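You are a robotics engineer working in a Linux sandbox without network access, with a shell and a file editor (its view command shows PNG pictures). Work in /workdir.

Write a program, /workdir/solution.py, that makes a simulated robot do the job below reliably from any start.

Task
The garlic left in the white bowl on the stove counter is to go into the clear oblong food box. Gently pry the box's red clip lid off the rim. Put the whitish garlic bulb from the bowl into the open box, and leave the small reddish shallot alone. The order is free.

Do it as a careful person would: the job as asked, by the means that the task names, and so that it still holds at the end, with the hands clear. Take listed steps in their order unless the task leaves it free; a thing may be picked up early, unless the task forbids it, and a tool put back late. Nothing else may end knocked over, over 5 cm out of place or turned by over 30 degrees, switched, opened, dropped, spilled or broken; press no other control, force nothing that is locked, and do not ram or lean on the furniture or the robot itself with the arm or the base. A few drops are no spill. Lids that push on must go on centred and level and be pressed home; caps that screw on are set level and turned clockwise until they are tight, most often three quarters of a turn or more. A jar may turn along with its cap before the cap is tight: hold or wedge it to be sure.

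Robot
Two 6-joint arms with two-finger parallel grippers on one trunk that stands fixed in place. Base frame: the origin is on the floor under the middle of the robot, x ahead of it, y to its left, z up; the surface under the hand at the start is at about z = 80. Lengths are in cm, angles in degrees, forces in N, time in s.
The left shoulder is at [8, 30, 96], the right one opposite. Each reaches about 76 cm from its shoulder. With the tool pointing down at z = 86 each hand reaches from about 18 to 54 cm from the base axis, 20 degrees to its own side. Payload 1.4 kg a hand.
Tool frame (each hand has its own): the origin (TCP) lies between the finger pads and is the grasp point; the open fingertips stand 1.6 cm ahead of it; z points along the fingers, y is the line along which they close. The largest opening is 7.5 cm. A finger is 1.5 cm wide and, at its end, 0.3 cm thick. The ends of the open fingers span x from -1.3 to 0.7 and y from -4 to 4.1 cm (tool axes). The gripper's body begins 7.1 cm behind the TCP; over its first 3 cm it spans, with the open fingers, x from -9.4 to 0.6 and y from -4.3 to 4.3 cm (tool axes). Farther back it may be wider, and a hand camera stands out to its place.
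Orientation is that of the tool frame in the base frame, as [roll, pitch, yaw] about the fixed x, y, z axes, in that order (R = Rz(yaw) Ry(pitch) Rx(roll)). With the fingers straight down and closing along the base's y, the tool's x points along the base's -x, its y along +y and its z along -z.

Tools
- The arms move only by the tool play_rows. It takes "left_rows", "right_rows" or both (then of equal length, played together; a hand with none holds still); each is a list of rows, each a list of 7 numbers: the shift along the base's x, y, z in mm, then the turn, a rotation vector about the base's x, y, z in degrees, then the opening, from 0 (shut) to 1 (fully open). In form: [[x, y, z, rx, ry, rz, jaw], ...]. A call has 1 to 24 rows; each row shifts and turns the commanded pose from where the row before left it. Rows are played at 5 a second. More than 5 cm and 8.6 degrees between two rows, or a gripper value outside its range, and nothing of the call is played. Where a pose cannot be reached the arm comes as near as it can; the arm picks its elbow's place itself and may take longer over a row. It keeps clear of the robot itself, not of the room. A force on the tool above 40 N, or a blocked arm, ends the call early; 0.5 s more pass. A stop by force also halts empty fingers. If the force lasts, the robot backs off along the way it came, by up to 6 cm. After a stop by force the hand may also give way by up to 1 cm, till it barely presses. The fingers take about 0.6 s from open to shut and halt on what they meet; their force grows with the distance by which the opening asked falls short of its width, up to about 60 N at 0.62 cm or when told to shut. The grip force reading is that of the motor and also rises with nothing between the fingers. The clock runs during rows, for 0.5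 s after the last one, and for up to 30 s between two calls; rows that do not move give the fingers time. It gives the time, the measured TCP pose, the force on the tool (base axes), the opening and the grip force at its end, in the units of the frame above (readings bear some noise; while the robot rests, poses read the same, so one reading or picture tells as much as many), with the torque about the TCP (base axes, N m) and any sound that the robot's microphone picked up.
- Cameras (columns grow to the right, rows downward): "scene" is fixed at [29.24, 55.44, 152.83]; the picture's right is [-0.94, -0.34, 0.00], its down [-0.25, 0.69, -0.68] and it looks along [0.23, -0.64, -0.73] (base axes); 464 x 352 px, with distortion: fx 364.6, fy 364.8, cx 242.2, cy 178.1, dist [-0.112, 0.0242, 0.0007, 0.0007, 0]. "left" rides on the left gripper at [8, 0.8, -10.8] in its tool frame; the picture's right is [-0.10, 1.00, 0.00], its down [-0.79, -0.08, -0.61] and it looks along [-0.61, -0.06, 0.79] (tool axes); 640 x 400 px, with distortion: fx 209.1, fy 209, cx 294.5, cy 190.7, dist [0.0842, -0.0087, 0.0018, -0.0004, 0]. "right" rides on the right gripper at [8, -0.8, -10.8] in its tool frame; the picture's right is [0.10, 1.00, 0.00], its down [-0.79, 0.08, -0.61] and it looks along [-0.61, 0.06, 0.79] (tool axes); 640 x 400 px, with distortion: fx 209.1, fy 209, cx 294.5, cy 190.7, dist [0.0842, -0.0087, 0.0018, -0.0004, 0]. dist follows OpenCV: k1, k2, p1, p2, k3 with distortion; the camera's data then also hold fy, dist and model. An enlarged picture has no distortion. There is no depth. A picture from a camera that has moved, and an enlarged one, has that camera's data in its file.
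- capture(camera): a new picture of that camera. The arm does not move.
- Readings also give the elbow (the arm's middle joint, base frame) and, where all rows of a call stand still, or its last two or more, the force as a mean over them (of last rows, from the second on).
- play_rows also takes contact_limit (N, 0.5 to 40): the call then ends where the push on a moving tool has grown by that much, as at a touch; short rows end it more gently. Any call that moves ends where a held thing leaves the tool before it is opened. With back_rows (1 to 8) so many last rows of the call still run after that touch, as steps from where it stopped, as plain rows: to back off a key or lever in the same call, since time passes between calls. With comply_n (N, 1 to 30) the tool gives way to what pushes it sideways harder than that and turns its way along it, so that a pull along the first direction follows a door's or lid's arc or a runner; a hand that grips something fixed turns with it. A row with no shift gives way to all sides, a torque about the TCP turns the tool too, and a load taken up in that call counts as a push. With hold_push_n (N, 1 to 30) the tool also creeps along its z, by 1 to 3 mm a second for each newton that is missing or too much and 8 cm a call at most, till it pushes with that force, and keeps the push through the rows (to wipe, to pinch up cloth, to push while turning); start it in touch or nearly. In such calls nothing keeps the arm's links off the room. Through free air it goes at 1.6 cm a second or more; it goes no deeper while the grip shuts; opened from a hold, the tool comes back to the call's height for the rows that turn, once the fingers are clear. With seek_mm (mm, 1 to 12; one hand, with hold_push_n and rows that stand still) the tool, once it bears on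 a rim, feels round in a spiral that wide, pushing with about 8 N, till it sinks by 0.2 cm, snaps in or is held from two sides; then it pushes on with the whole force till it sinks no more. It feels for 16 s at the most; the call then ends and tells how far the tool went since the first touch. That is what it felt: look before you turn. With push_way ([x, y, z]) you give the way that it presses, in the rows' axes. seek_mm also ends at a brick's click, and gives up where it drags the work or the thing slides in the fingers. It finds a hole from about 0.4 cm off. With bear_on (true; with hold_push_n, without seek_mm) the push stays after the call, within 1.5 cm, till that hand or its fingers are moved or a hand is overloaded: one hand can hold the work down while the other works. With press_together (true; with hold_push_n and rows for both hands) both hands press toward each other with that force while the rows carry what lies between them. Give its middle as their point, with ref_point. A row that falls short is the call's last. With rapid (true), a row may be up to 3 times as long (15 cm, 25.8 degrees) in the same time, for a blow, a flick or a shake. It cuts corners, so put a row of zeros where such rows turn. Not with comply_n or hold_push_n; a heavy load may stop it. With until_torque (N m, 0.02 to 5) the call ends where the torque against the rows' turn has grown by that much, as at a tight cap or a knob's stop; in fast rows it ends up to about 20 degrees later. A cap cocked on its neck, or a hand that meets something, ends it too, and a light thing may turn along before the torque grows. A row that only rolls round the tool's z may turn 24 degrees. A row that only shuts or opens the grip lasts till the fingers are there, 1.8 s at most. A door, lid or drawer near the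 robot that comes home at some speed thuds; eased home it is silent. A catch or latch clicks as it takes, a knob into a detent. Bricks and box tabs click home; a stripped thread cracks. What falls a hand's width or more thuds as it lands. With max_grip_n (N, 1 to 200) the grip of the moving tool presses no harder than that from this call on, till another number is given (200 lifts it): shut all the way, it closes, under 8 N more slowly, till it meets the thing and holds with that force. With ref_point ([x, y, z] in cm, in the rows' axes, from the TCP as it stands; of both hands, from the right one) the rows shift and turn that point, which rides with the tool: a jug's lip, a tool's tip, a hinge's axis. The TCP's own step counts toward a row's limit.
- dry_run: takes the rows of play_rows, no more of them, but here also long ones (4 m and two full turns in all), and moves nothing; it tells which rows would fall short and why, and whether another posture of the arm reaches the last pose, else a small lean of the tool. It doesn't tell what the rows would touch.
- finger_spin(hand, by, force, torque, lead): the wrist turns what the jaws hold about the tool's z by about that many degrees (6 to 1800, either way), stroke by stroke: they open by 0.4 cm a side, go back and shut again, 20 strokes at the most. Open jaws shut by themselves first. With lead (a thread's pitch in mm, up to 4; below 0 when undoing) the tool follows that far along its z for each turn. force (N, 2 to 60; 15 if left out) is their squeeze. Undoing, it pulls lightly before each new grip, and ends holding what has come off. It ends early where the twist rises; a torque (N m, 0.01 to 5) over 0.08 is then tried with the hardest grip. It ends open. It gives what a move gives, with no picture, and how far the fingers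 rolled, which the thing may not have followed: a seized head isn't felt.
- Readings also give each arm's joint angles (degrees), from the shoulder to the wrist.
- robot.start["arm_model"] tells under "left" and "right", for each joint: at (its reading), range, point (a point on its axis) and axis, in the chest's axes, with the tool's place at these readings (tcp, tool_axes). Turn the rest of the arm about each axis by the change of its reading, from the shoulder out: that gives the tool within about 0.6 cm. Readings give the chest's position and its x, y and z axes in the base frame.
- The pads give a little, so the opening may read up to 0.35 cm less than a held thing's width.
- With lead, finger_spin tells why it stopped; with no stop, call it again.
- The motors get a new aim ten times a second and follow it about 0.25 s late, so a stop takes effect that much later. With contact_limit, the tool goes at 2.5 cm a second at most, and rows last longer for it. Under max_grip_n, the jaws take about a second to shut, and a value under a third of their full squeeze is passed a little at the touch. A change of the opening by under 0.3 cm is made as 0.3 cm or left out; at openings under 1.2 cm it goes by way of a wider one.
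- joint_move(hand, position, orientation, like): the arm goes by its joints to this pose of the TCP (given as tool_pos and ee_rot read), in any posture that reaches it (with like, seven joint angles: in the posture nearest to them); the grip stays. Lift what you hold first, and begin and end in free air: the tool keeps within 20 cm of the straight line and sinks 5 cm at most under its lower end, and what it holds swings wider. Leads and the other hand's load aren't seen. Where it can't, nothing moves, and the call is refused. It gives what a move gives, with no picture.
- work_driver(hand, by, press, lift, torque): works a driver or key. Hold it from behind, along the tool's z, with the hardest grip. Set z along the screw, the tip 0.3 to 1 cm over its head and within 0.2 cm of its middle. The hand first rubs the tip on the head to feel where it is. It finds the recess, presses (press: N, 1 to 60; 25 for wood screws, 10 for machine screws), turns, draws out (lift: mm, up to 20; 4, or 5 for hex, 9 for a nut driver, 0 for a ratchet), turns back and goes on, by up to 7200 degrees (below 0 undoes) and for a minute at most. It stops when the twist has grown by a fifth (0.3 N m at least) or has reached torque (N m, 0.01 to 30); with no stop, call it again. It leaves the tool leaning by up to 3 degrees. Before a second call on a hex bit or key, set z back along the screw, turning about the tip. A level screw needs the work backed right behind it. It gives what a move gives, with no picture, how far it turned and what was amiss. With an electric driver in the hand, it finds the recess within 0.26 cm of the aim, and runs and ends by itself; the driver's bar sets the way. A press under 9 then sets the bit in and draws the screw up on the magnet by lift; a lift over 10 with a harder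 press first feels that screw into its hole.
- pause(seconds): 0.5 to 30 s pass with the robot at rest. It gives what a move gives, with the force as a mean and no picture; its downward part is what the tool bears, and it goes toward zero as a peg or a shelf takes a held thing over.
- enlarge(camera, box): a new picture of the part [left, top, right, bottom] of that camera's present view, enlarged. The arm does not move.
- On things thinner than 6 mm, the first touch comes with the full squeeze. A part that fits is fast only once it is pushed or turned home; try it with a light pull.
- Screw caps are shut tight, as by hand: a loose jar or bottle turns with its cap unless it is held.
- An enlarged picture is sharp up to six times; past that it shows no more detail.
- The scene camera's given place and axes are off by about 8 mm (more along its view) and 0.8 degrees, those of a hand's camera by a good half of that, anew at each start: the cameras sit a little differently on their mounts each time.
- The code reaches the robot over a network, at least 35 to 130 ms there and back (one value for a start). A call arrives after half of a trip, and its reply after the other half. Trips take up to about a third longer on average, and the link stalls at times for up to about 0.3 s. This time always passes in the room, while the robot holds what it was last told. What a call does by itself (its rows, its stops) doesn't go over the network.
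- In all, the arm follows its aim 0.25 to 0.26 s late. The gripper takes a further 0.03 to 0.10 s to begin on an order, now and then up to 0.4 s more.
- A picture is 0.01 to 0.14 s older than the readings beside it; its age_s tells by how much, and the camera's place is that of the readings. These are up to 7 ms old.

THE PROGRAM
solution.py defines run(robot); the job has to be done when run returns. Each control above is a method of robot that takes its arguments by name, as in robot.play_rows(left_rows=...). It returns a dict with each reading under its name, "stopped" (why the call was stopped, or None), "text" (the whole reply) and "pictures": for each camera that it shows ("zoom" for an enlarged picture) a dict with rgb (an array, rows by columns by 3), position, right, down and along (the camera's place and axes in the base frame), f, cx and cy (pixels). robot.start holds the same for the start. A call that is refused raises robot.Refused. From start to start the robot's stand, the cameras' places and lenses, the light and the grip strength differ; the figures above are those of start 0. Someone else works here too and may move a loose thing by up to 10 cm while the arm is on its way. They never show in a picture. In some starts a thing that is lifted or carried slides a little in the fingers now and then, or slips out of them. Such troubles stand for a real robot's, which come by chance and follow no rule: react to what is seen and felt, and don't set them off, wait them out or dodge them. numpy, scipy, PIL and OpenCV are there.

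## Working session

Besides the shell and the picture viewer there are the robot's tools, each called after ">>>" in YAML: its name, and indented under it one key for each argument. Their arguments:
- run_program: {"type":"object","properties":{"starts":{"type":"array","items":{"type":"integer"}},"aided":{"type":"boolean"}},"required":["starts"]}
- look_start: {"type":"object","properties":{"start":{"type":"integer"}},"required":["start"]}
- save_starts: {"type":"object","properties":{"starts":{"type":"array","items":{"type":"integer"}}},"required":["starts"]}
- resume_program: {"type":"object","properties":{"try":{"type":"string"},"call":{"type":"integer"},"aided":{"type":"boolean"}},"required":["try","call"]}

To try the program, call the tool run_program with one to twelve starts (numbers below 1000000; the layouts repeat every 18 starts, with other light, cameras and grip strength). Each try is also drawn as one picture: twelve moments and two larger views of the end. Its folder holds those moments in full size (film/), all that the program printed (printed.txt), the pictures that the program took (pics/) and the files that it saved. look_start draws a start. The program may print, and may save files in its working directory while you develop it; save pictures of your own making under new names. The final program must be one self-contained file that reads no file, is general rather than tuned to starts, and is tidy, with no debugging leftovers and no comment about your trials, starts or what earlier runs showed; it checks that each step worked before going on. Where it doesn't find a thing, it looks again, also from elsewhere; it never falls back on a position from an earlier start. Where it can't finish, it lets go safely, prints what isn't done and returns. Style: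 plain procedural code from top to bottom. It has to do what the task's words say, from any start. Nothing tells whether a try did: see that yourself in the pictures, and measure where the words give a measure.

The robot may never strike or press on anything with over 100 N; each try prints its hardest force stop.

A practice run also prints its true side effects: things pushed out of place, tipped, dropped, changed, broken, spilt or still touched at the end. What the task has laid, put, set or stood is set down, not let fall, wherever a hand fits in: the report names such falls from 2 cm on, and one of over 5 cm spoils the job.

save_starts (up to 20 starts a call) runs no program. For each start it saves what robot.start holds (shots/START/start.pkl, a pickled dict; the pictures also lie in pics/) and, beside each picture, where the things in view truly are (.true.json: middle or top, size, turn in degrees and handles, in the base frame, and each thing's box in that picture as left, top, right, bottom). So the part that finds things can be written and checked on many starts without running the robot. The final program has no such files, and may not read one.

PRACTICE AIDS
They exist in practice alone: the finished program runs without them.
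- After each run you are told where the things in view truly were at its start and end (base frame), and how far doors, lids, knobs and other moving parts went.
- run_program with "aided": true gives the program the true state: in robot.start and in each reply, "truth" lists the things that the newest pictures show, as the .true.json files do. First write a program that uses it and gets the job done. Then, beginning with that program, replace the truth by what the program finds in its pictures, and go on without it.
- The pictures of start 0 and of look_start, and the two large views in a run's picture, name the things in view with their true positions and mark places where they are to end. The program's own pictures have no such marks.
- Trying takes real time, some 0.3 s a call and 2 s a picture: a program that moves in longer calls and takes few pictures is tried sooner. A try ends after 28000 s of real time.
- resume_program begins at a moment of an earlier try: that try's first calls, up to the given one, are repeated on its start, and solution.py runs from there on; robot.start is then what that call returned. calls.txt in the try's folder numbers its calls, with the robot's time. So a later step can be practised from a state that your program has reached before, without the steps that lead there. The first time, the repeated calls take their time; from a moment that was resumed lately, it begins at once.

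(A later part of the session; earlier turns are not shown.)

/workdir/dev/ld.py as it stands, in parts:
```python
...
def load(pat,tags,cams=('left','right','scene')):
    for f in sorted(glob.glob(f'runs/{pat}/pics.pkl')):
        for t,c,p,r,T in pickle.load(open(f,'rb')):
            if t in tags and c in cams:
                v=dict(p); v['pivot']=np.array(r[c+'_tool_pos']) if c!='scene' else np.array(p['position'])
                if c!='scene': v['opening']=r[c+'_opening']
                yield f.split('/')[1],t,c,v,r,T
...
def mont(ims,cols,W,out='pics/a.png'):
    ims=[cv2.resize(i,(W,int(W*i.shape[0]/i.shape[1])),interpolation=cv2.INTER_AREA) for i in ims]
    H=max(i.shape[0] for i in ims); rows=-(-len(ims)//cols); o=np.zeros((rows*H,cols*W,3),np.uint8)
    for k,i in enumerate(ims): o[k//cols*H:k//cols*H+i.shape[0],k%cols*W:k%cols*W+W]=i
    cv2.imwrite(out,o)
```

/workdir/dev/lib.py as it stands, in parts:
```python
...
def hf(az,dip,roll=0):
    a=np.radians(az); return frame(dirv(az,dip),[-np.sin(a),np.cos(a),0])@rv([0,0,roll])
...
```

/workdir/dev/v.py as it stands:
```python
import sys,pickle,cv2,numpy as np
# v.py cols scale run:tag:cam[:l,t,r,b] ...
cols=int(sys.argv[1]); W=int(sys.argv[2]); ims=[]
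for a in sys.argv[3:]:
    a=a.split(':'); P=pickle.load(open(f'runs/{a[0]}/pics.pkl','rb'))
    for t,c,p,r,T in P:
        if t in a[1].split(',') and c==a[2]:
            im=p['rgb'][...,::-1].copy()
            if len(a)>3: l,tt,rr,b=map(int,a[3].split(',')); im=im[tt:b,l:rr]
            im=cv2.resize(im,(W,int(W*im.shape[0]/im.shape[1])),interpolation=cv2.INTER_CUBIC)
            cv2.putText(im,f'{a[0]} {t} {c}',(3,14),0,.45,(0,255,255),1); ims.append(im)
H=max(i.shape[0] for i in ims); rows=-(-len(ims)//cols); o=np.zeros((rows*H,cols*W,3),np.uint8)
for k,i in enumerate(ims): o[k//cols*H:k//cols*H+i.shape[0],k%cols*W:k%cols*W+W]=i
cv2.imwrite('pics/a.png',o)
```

View /workdir/pics/a.png

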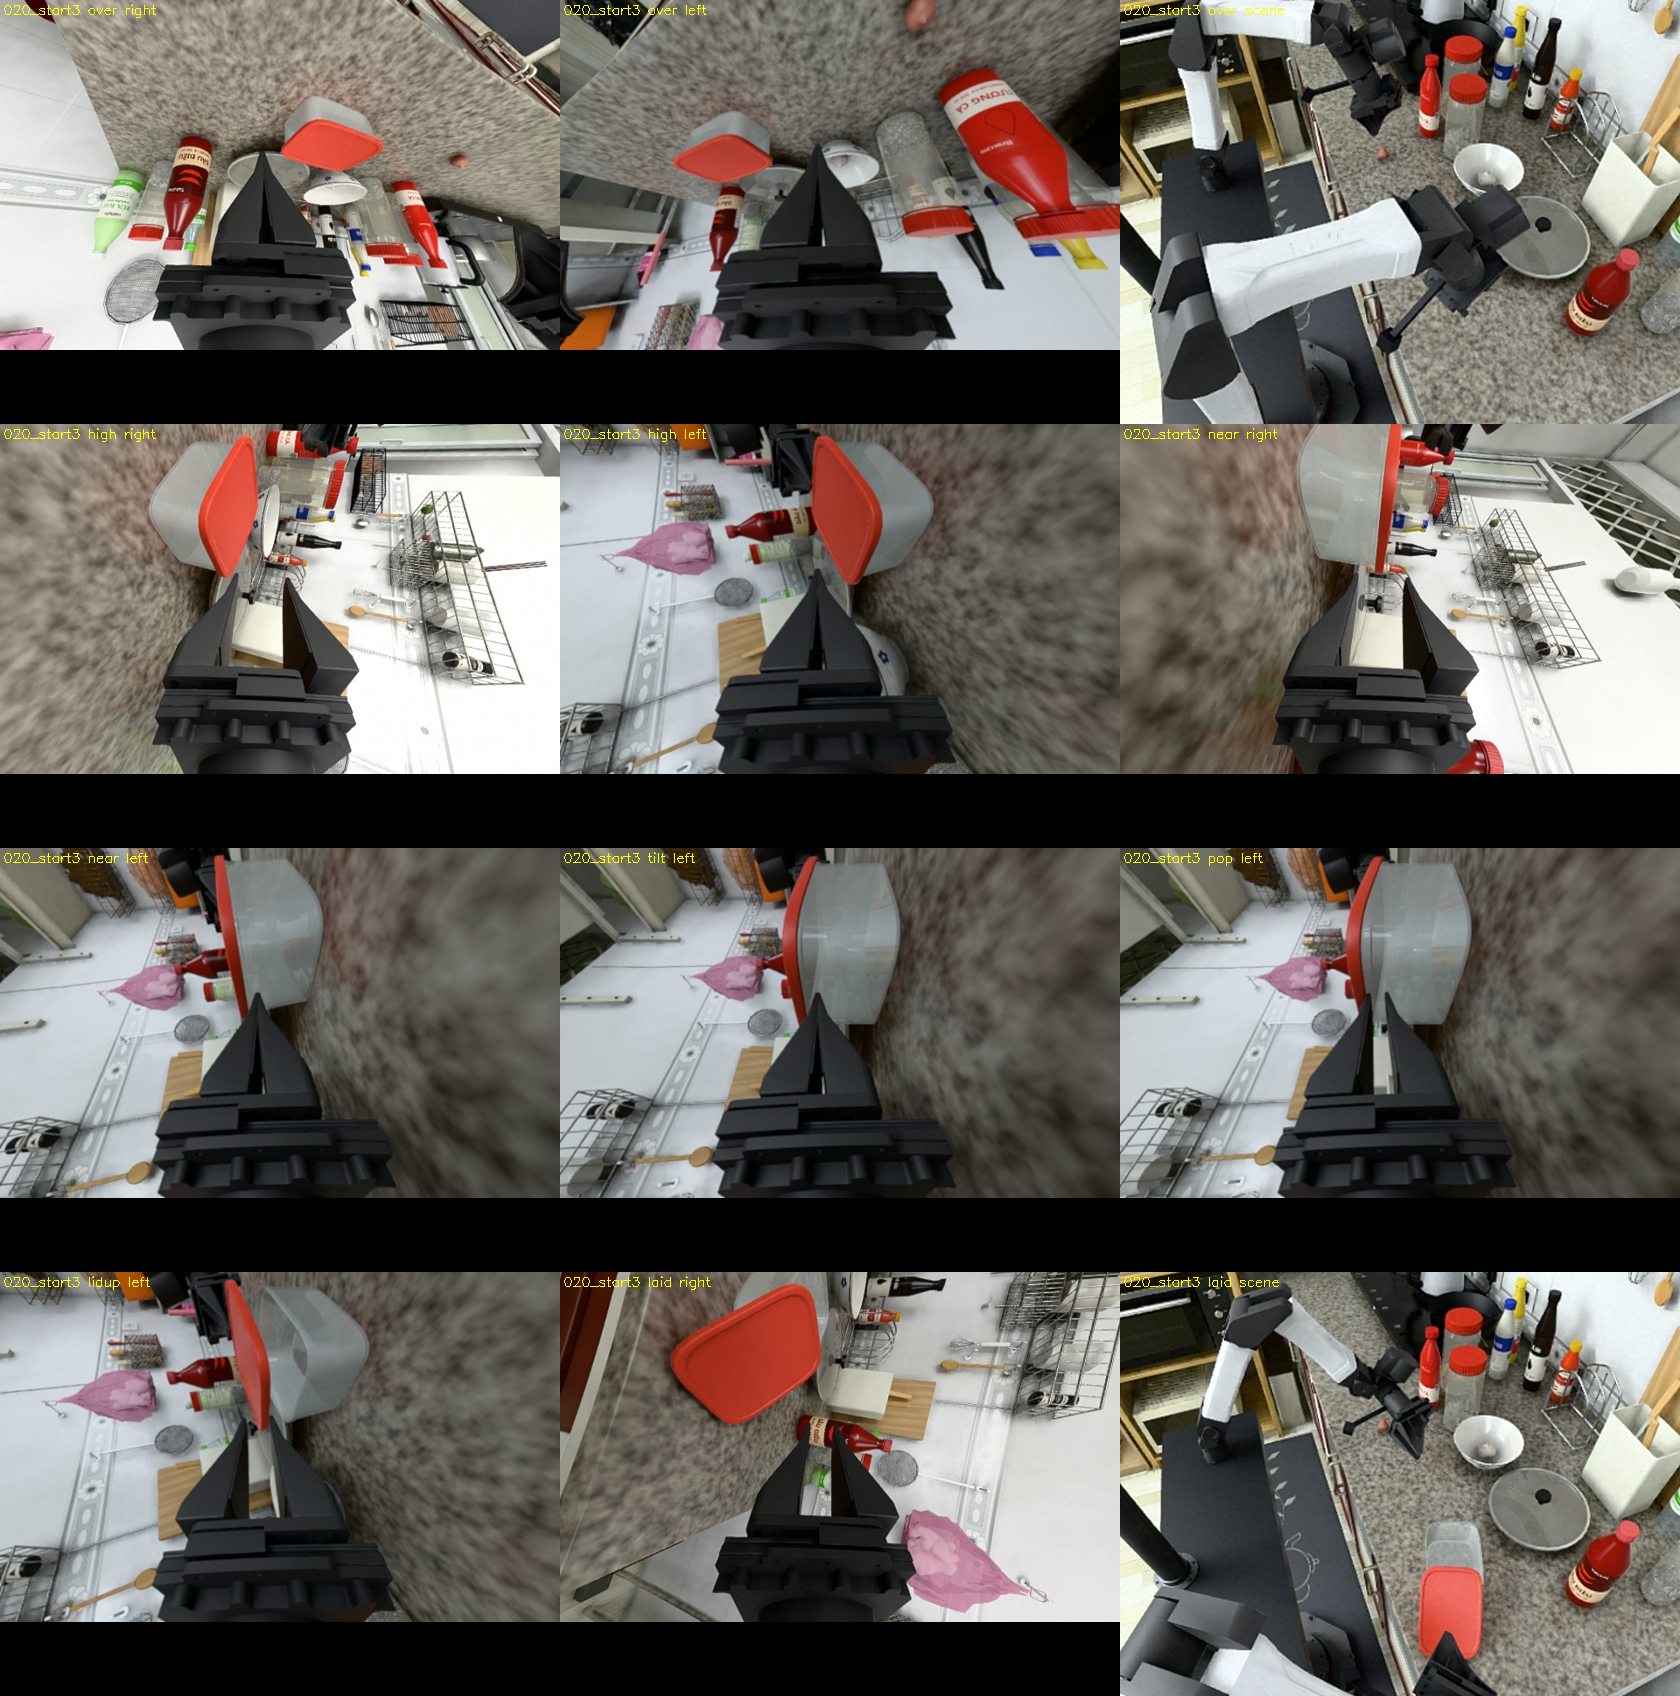

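```bash
cd /workdir; python dev/v.py 3 560 020_start3:far,above,close,lifted,prebox,overbox,after:left 020_start3:end:scene 020_start3:zoom:scene; cat runs/020_start3/printed.txt | head -30; python - <<'E'
import pickle
P=pickle.load(open('runs/020_start3/pics.pkl','rb'))
for t,c,p,r,T in P: print(t,c,r.get('time'),list(p.keys()) if t=='over' else '')
for k,v in P[-1][4].items(): print(k,v.get('centre'),v.get('size'))
E
```

```text
high right [-0.2   0.45  0.97 -0.03  1.24  3.54  0.34] 1.0
near right [-0.45  0.67  1.12 -0.04  1.03  3.43 -0.18] 0.95
pinch 0.89 past [0.11 0.66 0.29] pushed [0.  1.2 0. ]
high left [-1.87 -0.12  1.19 -0.02  2.2   4.51  0.99] 0.98
near left [-2.07 -0.24  1.08  0.02  1.73  4.63  0.99] 1.0
gap [-0.19  0.33  0.1 ] [-0.04  0.17  0.  ]
   > heard: pop
POP pop 8 1.04 [-2.9, 9.2, 0.0] 7
      box [47.7, -14.7, 83.4] -111.0 0 lid [44.7, -21.2, 88.4] -117.0 9
      box [47.7, -14.8, 83.4] -111.0 0 lid [43.9, -23.1, 85.6] -120.0 37
lid t=37.1 r p=[ 39.25 -30.67  83.09] e=[0. 0. 0.] er=[0. 0. 0.] F=[0.0, 0.0, -1.1] T=[-0.01, 0.03, -0.03] o=0.0 g=0.1 stopped in row 8 (right hand): the held thing left
grasp t=50.4 l p=[69.62 11.01 84.69] e=[ 0.89 -0.28  2.53] er=[-0.8 -3.3  0. ] F=[-5.4, 1.3, 3.2] T=[0.0, 0.05, 0.02] o=5.99 g=0.1 
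4.03 [ 1.2  -0.59  1.16] [0.4 0.  0. ] [ 0.4 -0.2  0.1]
held [-0.72  0.63 -1.35] 4.03
put [ 0.6  1.4 -0.6] 4.03
   > left hand out of reach, approached as far as the arm can: row 3 (row 3: the arm can't take that pose from this posture; short by 0.9 cm and 1.0 degrees)
over scene 3.0 ['position', 'right', 'down', 'along', 'f', 'cx', 'cy', 'fy', 'dist', 'model', 'age_s', 'rgb']
over left 3.0 ['position', 'right', 'down', 'along', 'f', 'cx', 'cy', 'fy', 'dist', 'model', 'age_s', 'rgb']
over right 3.0 ['position', 'right', 'down', 'along', 'f', 'cx', 'cy', 'fy', 'dist', 'model', 'age_s', 'rgb']
zoom scene None 
high right 7.4 
near right 9.7 
high left 14.0 
near left 16.1 
touch left 17.4 
tilt left 20.6 
pop left 23.9 
lidup left 31.1 
lay right 37.1 
laid right 41.4 
laid scene 41.4 
far left 44.5 
above left 46.1 
close left 48.4 
lifted left 55.6 
prebox left 58.7 
overbox left 60.5 
after left 66.8 
end scene 69.9 
food box [48.1, -15.2, 83.4] [15.7, 10.8, 6.7]
garlic bulb [48.1, -13.3, 82.5] [4.5, 4.5, 4.2]
shallot [47.5, 30.0, 81.7] [2.9, 2.9, 3.4]
tomato sauce bottle [63.0, 36.2, 91.8] [7.2, 5.0, 23.5]
food box lid [42.9, -25.6, 84.6] [16.9, 11.6, 1.0]
sugar jar [68.0, 25.5, 90.7] [9.2, 9.2, 21.3]
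sugar jar lid [68.0, 25.5, 100.5] [8.8, 8.7, 2.4]
annatto oil bottle [71.0, -28.5, 91.8] [7.6, 7.6, 23.5]
serving bowl [66.8, 9.7, 83.6] [17.0, 16.2, 7.2]
stock powder jar [74.0, 40.8, 91.2] [10.0, 10.0, 22.3]
stock powder jar lid [74.0, 40.8, 101.5] [9.6, 9.5, 2.4]
pan lid [71.5, -8.6, 85.6] [22.4, 22.4, 4.6]
brown plate [71.5, -8.6, 81.7] [22.0, 20.9, 3.3]
salt jar lid [86.0, -34.3, 99.0] [6.9, 6.8, 2.4]
salt jar [86.0, -34.3, 89.9] [7.2, 7.2, 19.8]
ladle [91.6, -12.6, 94.1] [28.4, 6.8, 2.6]
utensil holder [93.5, -9.2, 90.5] [15.0, 10.0, 21.0]
lid rack [97.0, 14.0, 89.4] [16.8, 10.8, 18.7]
cooking wine bottle [88.0, 41.5, 92.3] [5.4, 5.4, 24.5]
dark soy sauce bottle [95.0, 33.0, 95.0] [5.4, 5.4, 30.0]
turner [96.1, -5.7, 95.0] [30.0, 6.6, 0.9]
```

View /workdir/pics/a.png

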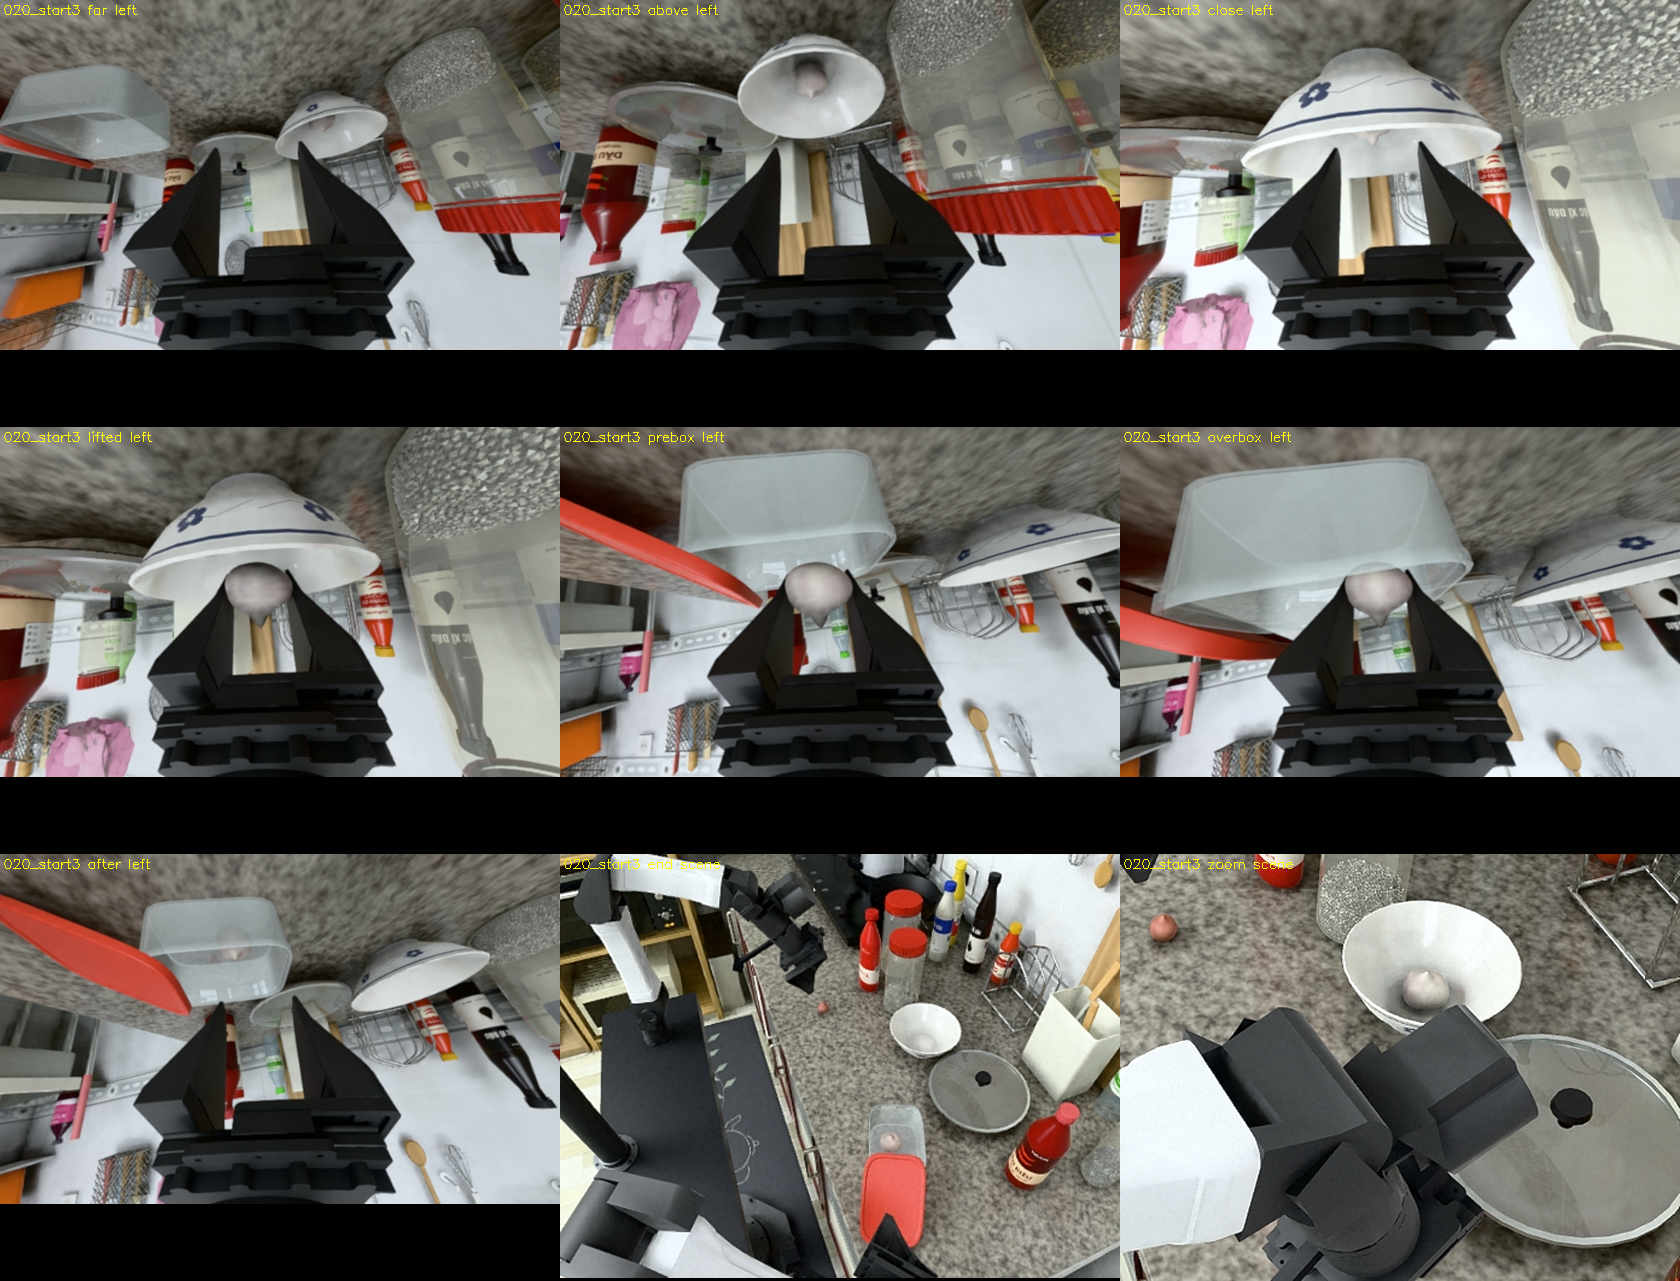

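```bash
mkdir -p /workdir/dev/src; cd /workdir; cat > dev/src/a_head.py <<'E'
"""Pry the red clip lid off the food box, then set the garlic bulb from the bowl down in the box.

The right hand pinches the lid's lip at one end of the box. The left hand presses its shut
fingertips against the wall under the lip at the other end and spreads them till the lid pops.

Lengths are in cm, angles in degrees, forces in N. A "place" is what one hand's camera tells of a
thing: [x, y, height of the counter, yaw, lean about x, y, z]. The lean is the small turn by which
that hand's true axes differ from its readings.
"""
from types import SimpleNamespace

import cv2
import numpy as np
from scipy.ndimage import map_coordinates
from scipy.optimize import least_squares
from scipy.spatial.transform import Rotation

COUNTER = 80.0
FULL_OPENING = 7.5
TIP_AHEAD = 1.6
DRIVEN_JOINTS = [0, 1, 3, 4, 5, 6]
JOINT_STIFFNESS = np.array([80.0, 80.0, 80.0, 40.0, 10.0, 10.0])  # N m per radian
UP = np.array([0.0, 0.0, 1.0])

# Outlines of the things, level by level: length, width, corner radius, height over the counter.
LID = ((16.35, 11.35, 3.05, 6.17), (16.35, 11.35, 3.05, 6.9), (16.05, 11.05, 2.9, 7.1))
BOX = ((15.55, 10.4, 2.75, 6.7), (14.6, 10.0, 2.8, 0.1))
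BOWL = ((16.6, 16.6, 8.3, 7.2), (16.6, 16.6, 8.3, 6.9), (12.6, 12.6, 6.3, 3.6), (6.6, 6.6, 3.3, 0.0))
GARLIC = ((2.8, 2.8, 1.4, 0.7), (4.1, 4.1, 2.05, 1.9), (2.8, 2.8, 1.4, 3.3))

state = SimpleNamespace()


# ---------------------------------------------------------------- geometry

def turn(vector):
    return Rotation.from_rotvec(np.array(vector, float), degrees=True).as_matrix()


def turn_between(start, end):
    return Rotation.from_matrix(end @ start.T).as_rotvec(degrees=True)


def heading(azimuth):
    return turn(UP * azimuth)[:, 0]


def hand_axes(azimuth, dip, roll=0):
    """Tool axes with the fingers pointing along the azimuth, dipped below the level."""
    return turn(UP * azimuth) @ turn([0, 90 + dip, 0]) @ turn(UP * roll)


def point_at(place, offset):
    """The point at an offset given in the thing's own axes."""
    return place[:3] + turn(UP * place[3]) @ np.array(offset, float)


def axes_at(place, azimuth, dip, roll=0):
    """The axes to command so that the hand truly stands so against the thing."""
    return turn(place[4:]).T @ hand_axes(place[3] + azimuth, dip, roll)


def place_at(x, y):
    return np.array([x, y, COUNTER, 0, 0, 0, 0], float)


def apart(a, b):
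    return np.linalg.norm(a[:2] - b[:2])


E
cat > dev/src/c_vision.py <<'E'
# ---------------------------------------------------------------- pictures

def look(hand):
    reply = state.robot.capture(camera=hand)
    view = dict(reply['pictures'][hand])
    view['pivot'] = measured(hand)[0]
    view['opening'] = opening(hand)
    return view


def log_colours(view, blur):
    return np.moveaxis(np.log(cv2.GaussianBlur(view['rgb'].astype(float), (0, 0), blur) + 12), -1, 0)


def without_gripper(view, image):
    rows, columns = np.indices(image.shape)
    below_tips = (rows - view['cy']) / view['f'] + 0.16
    aside = np.abs(columns - view['cx']) / view['f']
    hidden = (below_tips > 0) & (aside < 0.06 + view['opening'] / 26 + 0.6 * below_tips)
    return np.where(hidden, np.nan, image)


def redness(view):
    red, green, blue = np.moveaxis(view['rgb'].astype(float), -1, 0)
    return without_gripper(view, np.clip((red - (green + blue) / 2) / 150, 0, 1.3))


def paleness(view):
    """High on white china and clear plastic, near zero on the brownish counter."""
    red, green, blue = log_colours(view, 0.7)
    pale = np.clip(((green + blue) / 2 - red) * 5, -1.5, 1.5) + green * 0.8
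    return without_gripper(view, np.clip(pale - np.median(pale[:len(pale) // 5]), -0.4, 1.5))


def pinkness(view):
    """High on the garlic's faintly pink skin, zero on neutral things, low on red ones like the shallot."""
    red, green, blue = log_colours(view, 1.2)
    pink = red + blue - 2 * green
    pink = np.clip((pink - np.median(pink)) * 10, -0.5, 1.2)
    reddish = red - green - np.median(red - green) > 0.25
    return without_gripper(view, np.where(reddish, -0.5, pink))


def outline_points(shape, per_corner=9):
    points = []
    for length, width, radius, height in shape:
        for quarter, (side_x, side_y) in enumerate(((1, 1), (-1, 1), (-1, -1), (1, -1))):
            for angle in np.radians(np.linspace(0, 90, per_corner) + 90 * quarter):
                points.append([side_x * (width / 2 - radius) + radius * np.cos(angle),
                               side_y * (length / 2 - radius) + radius * np.sin(angle), height])
    return np.array(points)


def placed(points, places):
    """The points of a thing at each of the places."""
    yaw = np.radians(places[..., 3:4])
    x, y, z = points.T
    turned = [np.cos(yaw) * x - np.sin(yaw) * y, np.sin(yaw) * x + np.cos(yaw) * y, z + 0 * yaw]
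    return np.stack(turned, -1) + places[..., None, :3]


def project(view, points, lean):
    """Undistorted pixels from the picture's centre."""
    seen = (points - view['pivot']) @ turn(lean) + view['pivot'] - view['position']
    seen = seen @ np.array([view['right'], view['down'], view['along']]).T
    return seen[..., :2] / np.maximum(seen[..., 2:], 1.0) * view['f']


def sample(view, image, flat):
    """The image's values at undistorted pixels; NaN outside it."""
    x, y = flat[..., 0] / view['f'], flat[..., 1] / view['f']
    k1, k2, p1, p2 = view['dist'][:4]
    square = np.minimum(x * x + y * y, 4)
    scale = 1 + k1 * square + k2 * square ** 2
    column = view['cx'] + view['f'] * (x * scale + 2 * p1 * x * y + p2 * (square + 2 * x * x))
    row = view['cy'] + view['fy'] * (y * scale + p1 * (square + 2 * y * y) + 2 * p2 * x * y)
    return map_coordinates(image, [row, column], order=1, cval=np.nan)


def search(view, image, shape, near, radius, step, yaws=(0,)):
    """Places round a guess, best first, by how much the image within the outline exceeds that round it."""
    line = np.arange(-(radius // step), radius // step + 1) * step
    shifts = [(x, y, 0, yaw, 0, 0, 0) for x in line for y in line for yaw in yaws if np.hypot(x, y) <= radius]
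    places = near + np.array(shifts)
    flat = project(view, placed(outline_points(shape, 4), places), near[4:]).astype(np.float32)
    angles = np.linspace(0, 2 * np.pi, 16, endpoint=False)
    farthest = np.argmax(flat @ np.array([np.cos(angles), np.sin(angles)], np.float32), axis=1)
    rim = np.take_along_axis(flat, farthest[..., None], axis=1)
    rim = np.concatenate([rim, (rim + np.roll(rim, 1, axis=1)) / 2], axis=1)
    middle = rim.mean(axis=1, keepdims=True)
    core, inner, outer = (sample(view, image, middle + (rim - middle) * scale) for scale in (0.4, 0.8, 1.3))
    scores = np.nan_to_num((core + inner) / 2 - outer).mean(axis=1)
    order = np.argsort(-scores)
    return places[order], scores[order]


def fit(view, image, shape, guess, spread, reaches):
    """Pulls the thing's silhouette onto the image's edges. Gives the place and the share that lies on an edge."""
    points, spread, place = outline_points(shape), np.array(spread, float), guess
    for reach in reaches:
        flat = project(view, placed(points, place), place[4:])
        hull = cv2.convexHull(flat.astype(np.float32), returnPoints=False)[:, 0]
        sides = flat[np.roll(hull, -1)] - flat[hull]
        lengths = np.linalg.norm(sides, axis=1)
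        stations = (np.arange(120) + 0.5) / 120 * lengths.sum()
        side = np.searchsorted(np.cumsum(lengths), stations)
        left_over = ((np.cumsum(lengths)[side] - stations) / lengths[side])[:, None]
        outward = sides[side, ::-1] * [1, -1] / lengths[side, None]

        def silhouette(candidate):
            corners = project(view, placed(points, candidate), candidate[4:])
            return corners[hull[side]] * left_over + corners[np.roll(hull, -1)[side]] * (1 - left_over)

        now = silhouette(place)
        offsets = np.arange(-reach - 2, reach + 2.01, 0.5)
        across = sample(view, image, now[:, None] + outward[:, None] * offsets[:, None])
        drop = (across[:, :-8] + across[:, 2:-6] - across[:, 6:-2] - across[:, 8:]) / 2
        drop += (across[:, 3:-5] - across[:, 5:-3]) / 4
        offsets = offsets[4:-4]
        visible = np.isfinite(drop[:, len(offsets) // 2])
        drop = np.nan_to_num(drop)
        best = np.argmax(drop * (1 - 0.5 * (offsets / reach) ** 2), axis=1)
        sharp = drop[np.arange(len(best)), best] > 0.17
        if sharp.sum() < 15:
            return place, 0.0
        edge = now + outward * offsets[best, None]

        def gaps(candidate):
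            return ((silhouette(candidate) - edge) * outward).sum(axis=1)[sharp]

        def misfit(candidate):
            gap = gaps(candidate) / max(0.7, reach / 4)
            return np.r_[0.7 * np.sign(gap) * np.sqrt(np.log1p(gap ** 2)), (candidate - guess) / spread]

        place = least_squares(misfit, place, x_scale=spread, max_nfev=15).x
    return place, (np.abs(gaps(place)) < 1.5).sum() / max(visible.sum(), 70)


def find(view, image, shape, near, radius, least, yaws=(0,)):
    """The thing's place within the radius round a guess, or None where no outline fits well enough."""
    places, _ = search(view, image, shape, near, radius, 1.5, yaws)
    best, best_share = None, least
    for _ in range(4):
        place, share = fit(view, image, shape, places[0], (4, 4, 1, 8, 3, 3, 1), (20, 12, 8, 5, 3, 3))
        if share > best_share and abs(place[2] - COUNTER) < 3.5 and np.linalg.norm(place[4:]) < 10:
            best, best_share = place, share
        places = places[np.linalg.norm(places[:, :2] - places[0, :2], axis=1) > 3]
        if best_share > 0.88 or not len(places):
            break
    return best


E
cat > dev/t_find.py <<'E'
import sys,time; sys.path.insert(0,'dev')
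from ld import *
exec(open('dev/src/a_head.py').read()); exec(open('dev/src/c_vision.py').read())
import lib
assert np.allclose(hand_axes(72,3,90),lib.hf(72,3,90))
_fit=fit; last=[]
def fit(*a):
    r=_fit(*a); last.append(round(r[1],2)); return r
def test(pat,tags,cams,name,shape,feat,near,radius,least,yaws):
    for run,t,c,v,r,T in load(pat,tags,cams):
        tr=np.array(T[name]['centre']); last.clear(); t0=time.time()
        n=place_at(*near) if near else place_at(*(tr[:2]+np.random.uniform(-6,6,2)))
        p=find(v,feat(v),shape,n,radius,least,yaws)
        print(run,t,c,None if p is None else p-np.r_[tr[:2],80,0,0,0,0],last,round(time.time()-t0,1))
if __name__=='__main__':
    test('020*',['over'],['left','right'],'food box lid',LID,redness,(52,0),36,.7,range(-90,90,15))
    test('020*',['high'],['left','right'],'food box lid',LID,redness,None,12,.7,range(-30,31,15))
    test('020*',['over','far'],['left','right'],'serving bowl',BOWL,paleness,(58,0),36,.6,(0,))
    test('020*',['above'],['left','right'],'serving bowl',BOWL,paleness,None,12,.6,(0,))
    test('020*',['lidup','prebox','far'],['left','right'],'food box',BOX,paleness,None,12,.6,range(-30,31,15))
E
python dev/t_find.py
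```

```text
020_start1 over left [-0.38 -0.18 -0.86 -1.71 -2.07 -1.58 -0.01] [np.float64(1.0)] 0.5
020_start1 over right [ 0.92 -0.65 -0.28 -0.41 -0.47 -3.21  0.03] [np.float64(1.0)] 0.3
020_start3 over left None [np.float64(0.92), np.float64(0.5), np.float64(0.88), np.float64(0.48)] 0.6
020_start3 over right [ 0.9   0.51  1.2  -1.42 -0.55  3.71 -0.42] [np.float64(0.4), np.float64(0.72), np.float64(1.0)] 0.5
020_start4 over left [ 0.33 -0.83 -0.52 -1.85 -0.46 -0.7   0.  ] [np.float64(1.0)] 0.3
020_start4 over right [-0.17 -0.57 -0.09  2.84  0.73 -3.41 -0.04] [np.float64(1.0)] 0.5
020_start5 over left [-0.56 -0.67  0.45 -1.91  0.53  0.47 -0.19] [np.float64(1.0)] 0.4
020_start5 over right [-0.48 -0.46  0.26 -1.55 -2.61 -2.34 -0.2 ] [np.float64(1.0)] 0.3
020_start7 over left [ 0.18 -0.88 -0.09 -1.28  0.66  1.76 -0.2 ] [np.float64(1.0)] 0.4
020_start7 over right [ 1.03  0.06  0.28 -1.09 -0.38  0.66  0.03] [np.float64(1.0)] 0.3
020_start8 over left [-0.1   0.23  0.24  1.24  2.12  0.   -0.03] [np.float64(1.0)] 0.3
020_start8 over right [-0.7   0.46  0.55  3.25  1.65  0.27 -0.05] [np.float64(1.0)] 0.4
020_start1 high right [ 0.86  0.09 -0.67  0.18 -1.55 -3.65 -0.23] [np.float64(1.02)] 0.1
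020_start1 high left [ 1.27 -0.81 -0.73 -0.45 -1.13 -0.78  0.  ] [np.float64(1.0)] 0.1
020_start3 high right [-0.39 -0.13  1.09 -0.23  0.75  3.07 -0.24] [np.float64(1.0)] 0.1
020_start3 high left [-2.41  0.49  1.59 -1.21  2.37  3.83  0.04] [np.float64(1.0)] 0.1
020_start4 high right [ 0.57 -0.5  -0.25  0.33 -0.65 -1.29 -0.5 ] [np.float64(1.0)] 0.1
020_start4 high left [ 1.12 -0.72 -0.4  -1.69  0.88  0.84  0.04] [np.float64(1.0)] 0.1
020_start5 high right [-0.79 -0.42  0.68 -0.06 -2.84 -2.52 -0.48] [np.float64(1.02)] 0.1
020_start5 high left [-0.62  0.55  0.63 -2.89  0.86  0.67  0.04] [np.float64(1.0)] 0.1
020_start7 high right [ 0.71  0.03  0.13 -0.92  0.51 -0.72 -0.47] [np.float64(1.0)] 0.1
020_start7 high left [ 0.24 -0.45  0.58 -0.43  0.55  1.79  0.25] [np.float64(1.0)] 0.1
020_start8 high right [-0.37  0.25 -0.08 -1.08  2.15  2.5  -0.47] [np.float64(1.01)] 0.1
020_start8 high left [-1.51  0.53  0.81 -1.76  1.83 -1.51  0.03] [np.float64(1.0)] 0.1
020_start1 over left [-0.64 -0.55 -0.27 -1.96 -2.36 -2.11 -0.06] [np.float64(0.58), np.float64(1.0)] 0.2
020_start1 over right [ 0.07 -1.17 -0.1   3.1  -0.04 -2.06  0.04] [np.float64(0.92)] 0.1
020_start1 far left [ 0.06 -0.46 -0.53 -3.52 -2.52 -1.45  0.03] [np.float64(0.98)] 0.1
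020_start3 over left [-1.74 -0.57  1.04 -0.13  2.91  4.85 -0.01] [np.float64(0.77), np.float64(0.77), np.float64(0.7), np.float64(0.77)] 0.3
020_start3 over right [ 3.17  5.46  0.15 -2.25  1.89  6.4  -0.06] [np.float64(0.88)] 0.1
020_start3 far left None [np.float64(0.45), np.float64(0.32), np.float64(0.45), np.float64(0.57)] 0.4
020_start4 over left [27.58  4.45 -0.16 -3.19  0.32 -0.99 -0.05] [np.float64(0.32), np.float64(0.62), np.float64(0.49), np.float64(0.53)] 0.3
020_start4 over right [-1.95 -0.24  0.03 -0.5   1.11 -2.34  0.07] [np.float64(0.9)] 0.1
020_start4 far left [ 0.47 -1.15  0.11 -2.71 -1.05 -0.27  0.04] [np.float64(1.03)] 0.1
020_start5 over left [  9.49 -27.85   0.03  -3.9   -0.18  -6.06   0.09] [np.float64(0.75), np.float64(0.26), np.float64(0.75), np.float64(0.31)] 0.3
020_start5 over right [ 0.48  1.92 -0.49  1.47 -1.06 -0.3   0.15] [np.float64(0.93)] 0.1
020_start7 over left None [np.float64(0.59), np.float64(0.58), np.float64(0.58), np.float64(0.58)] 0.3
020_start7 over right [ 0.76 -0.32 -0.   -0.66 -0.17  1.84  0.08] [np.float64(0.92)] 0.1
020_start7 far left [-0.04 -1.13  0.74 -3.35  0.38  1.68  0.02] [np.float64(0.99)] 0.1
020_start8 over left [  5.32 -26.44  -0.08  -0.    -4.36   1.18   0.02] [np.float64(0.65), np.float64(0.63), np.float64(0.64), np.float64(0.34)] 0.4
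020_start8 over right [-1.75  2.98 -0.05  1.3   2.58  2.3   0.08] [np.float64(0.82), np.float64(0.9)] 0.2
020_start8 far left [-1.74  0.77  0.77 -1.86  2.3  -0.4   0.01] [np.float64(0.37), np.float64(0.96)] 0.2
020_start1 above left [ 0.56 -0.04 -0.57 -1.71 -2.63 -2.03  0.03] [np.float64(0.99)] 0.1
020_start3 above left [-1.07 -0.23  1.94 -0.79  2.12  2.88  0.01] [np.float64(1.04)] 0.1
020_start4 above left [ 0.93 -0.41  0.09  2.2  -1.02 -0.53 -0.03] [np.float64(0.99)] 0.1
020_start7 above left [ 0.33 -0.56  0.72  0.98  0.38  1.77 -0.02] [np.float64(0.97)] 0.1
020_start8 above left [-1.23  0.67  0.63  0.1   2.19 -0.38 -0.01] [np.float64(0.99)] 0.1
020_start1 lidup left [ 1.17 -0.99 -0.47  1.82 -2.05 -0.3   0.21] [np.float64(0.73), np.float64(0.72), np.float64(0.26), np.float64(0.68)] 0.3
020_start1 far left [ -0.15  -0.1   -1.05 -30.41  -2.03   0.42   0.  ] [np.float64(0.36), np.float64(0.56), np.float64(0.6), np.float64(0.84)] 0.3
020_start1 prebox left [  1.05   0.13  -0.26 -29.68  -2.79  -0.91   0.23] [np.float64(0.9)] 0.1
020_start3 lidup left [-2.42  0.57  1.77 -0.11  1.57  4.24  0.24] [np.float64(0.4), np.float64(0.52), np.float64(0.81), np.float64(0.38)] 0.3
020_start3 far left [ -1.63  -0.68   2.15 -20.6    1.93   6.    -0.04] [np.float64(0.96)] 0.1
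020_start3 prebox left None [np.float64(0.57), np.float64(0.58), np.float64(0.45), np.float64(0.32)] 0.4
020_start4 lidup left [ 1.04 -0.83 -0.2  -1.43 -0.44  1.11  0.02] [np.float64(0.72), np.float64(0.32), np.float64(0.72), np.float64(0.37)] 0.3
020_start4 far left [ 0.81 -0.56  0.06 -3.14 -0.71 -0.18  0.3 ] [np.float64(0.89)] 0.1
020_start4 prebox left [ 1.28 -0.64  0.14 -4.21 -0.96 -0.44 -0.17] [np.float64(0.97)] 0.1
020_start7 lidup left [ 0.4  -0.95  0.66 -1.32 -1.43  2.53  0.55] [np.float64(0.32), np.float64(0.7), np.float64(0.37), np.float64(0.7)] 0.3
020_start7 far left [ 0.67 -0.78  0.74 -8.32  0.41  1.4   0.39] [np.float64(0.88)] 0.1
020_start7 prebox left [  0.48  -1.13   0.73 -11.17   0.8    0.56  -0.07] [np.float64(0.86), np.float64(0.86), np.float64(0.36), np.float64(0.87)] 0.3
020_start8 lidup left [-1.43  0.48  1.09  0.54  0.64 -0.98  0.49] [np.float64(0.77), np.float64(0.76), np.float64(0.76), np.float64(0.34)] 0.3
020_start8 far left [ -0.44   0.57   0.44 -27.21   2.85  -0.94  -0.03] [np.float64(0.34), np.float64(0.58), np.float64(0.24), np.float64(0.92)] 0.3
020_start8 prebox left [ -0.99   0.13   0.72 -25.8    3.08  -0.97   0.17] [np.float64(0.81), np.float64(0.42), np.float64(0.2), np.float64(0.31)] 0.3
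```

```bash
cd /workdir; cat > dev/t_gar.py <<'E'
import sys,time; sys.path.insert(0,'dev')
from t_find import *
for run,t,c,v,r,T in load('0[12][90]*',['above','far'],['left']):
    b=np.array(T['serving bowl']['centre']); g=np.array(T['garlic bulb']['centre'])
    p=find(v,paleness(v),BOWL,place_at(*b[:2]),8,.6)
    if p is None: print(run,t,None); continue
    n=p+[0,0,1.4,0,0,0,0]; im=pinkness(v)
    P,S=search(v,im,GARLIC,n,3.5,.25)
    Q,U=search(v,im,GARLIC,p,25,.7); far=np.linalg.norm(Q[:,:2]-P[0,:2],axis=1)>5
    print(run,t,'err',(P[0,:2]-p[:2])-(g[:2]-b[:2]),'score %.2f'%S[0],'other %.2f'%U[far][0],Q[far][0,:2]-p[:2])
E
python dev/t_gar.py; python - <<'E'
import sys; sys.path.insert(0,'/workdir/dev')
import pickle
s=pickle.load(open('/workdir/shots/0/start.pkl','rb'))
print([k for k in s]); print(s['chest position'],s['chest axes']); print(s['arm_model']['left'])
E
```

```text
019_start0 far err [-2.5  -0.75] score 0.35 other 0.40 [15.4 11.2]
019_start0 above err [-0.5  0.5] score 0.39 other 0.48 [ -1.4 -23.1]
019_start1 far err [0.   0.25] score 0.43 other 0.40 [  2.8 -24.5]
019_start1 above err [-0.25  0.25] score 0.44 other 0.58 [ -1.4 -24.5]
019_start2 far err [-3.   -1.75] score 0.49 other 0.53 [2.1 3.5]
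019_start2 above err [0. 0.] score 0.49 other 0.59 [ -1.4 -24.5]
020_start1 far err [-0.5  0.5] score 0.42 other 0.40 [ -4.2 -18.9]
020_start1 above err [-0.25  0.25] score 0.62 other 0.65 [ -1.4 -18.9]
020_start3 far err [0.5  0.25] score 0.33 other 0.35 [3.5 8.4]
020_start3 above err [0.   0.25] score 0.56 other 0.68 [ -1.4 -18.9]
020_start4 far err [-0.5   0.25] score 0.43 other 0.27 [ -4.9 -17.5]
020_start4 above err [-0.25  0.  ] score 0.62 other 0.61 [ -2.1 -17.5]
020_start7 far err [-0.5  0.5] score 0.47 other 0.39 [ -3.5 -17.5]
020_start7 above err [-0.25  0.25] score 0.60 other 0.56 [ -2.1 -16.8]
020_start8 far err [0.   0.25] score 0.34 other 0.24 [2.1 4.9]
020_start8 above err [-0.25  0.25] score 0.61 other 0.62 [  0.  -18.9]
['stopped', 'text', 'time', 'left_tool_pos', 'left_ee_rot', 'left_wrist_force', 'left_torque', 'left_opening', 'left_finger_force', 'left_joint angles', 'left_elbow', 'right_tool_pos', 'right_ee_rot', 'right_wrist_force', 'right_torque', 'right_opening', 'right_finger_force', 'right_joint angles', 'right_elbow', 'chest position', 'chest axes', 'pictures', 'arm_model']
[-0.01, -0.01, 96.0] [[1.0, 0.0, 0.0], [0.0, 1.0, 0.0], [0.0, 0.0, 1.0]]
{'at': [-0.14, 26.72, 0.0, 93.23, 60.07, 89.68, -0.23], 'range': [[-148.0, 173.0], [-88.0, 118.0], [0.0, 0.0], [2.0, 175.0], [-88.0, 88.0], [2.0, 178.0], [-118.0, 118.0]], 'point': [[6.0, 30.0, -4.09], [8.0, 30.0, 0.0], [8.0, 30.0, 0.0], [19.87, 30.03, 23.58], [44.09, 30.09, 16.55], [48.04, 30.11, 9.15], [44.09, 30.08, 5.62]], 'axis': [[0.0, 0.0, -1.0], [-0.0025, 1.0, 0.0], [0.0, 0.0, 0.0], [-0.0025, 1.0, 0.0], [-0.0025, 1.0, 0.0], [1.0, 0.0025, -0.0003], [0.0003, 0.0055, 1.0]], 'slides': [False, False, False, False, False, False, False], 'tcp': [39.69, 30.01, -7.48], 'tool_axes': [[-1.0, 0.0014, 0.0003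], [0.0014, 1.0, -0.0055], [-0.0003, -0.0055, -1.0]]}
```

```bash
cd /workdir; cat > /tmp/t.py <<'E'
import sys,time; sys.path.insert(0,'dev')
from t_find import *
ims=[]
for run,t,c,v,r,T in list(load('020_start[37]',['above'],['left']))+list(load('019_start0',['above'],['left'])):
    ims.append(v['rgb'][:220,:,::-1].copy())
    im=np.nan_to_num(pinkness(v))[:220]; ims.append(cv2.cvtColor(np.clip(im*128+80,0,255).astype(np.uint8),8))
mont(ims,2,800)
E
python /tmp/t.py
```

```text
(no output)
```

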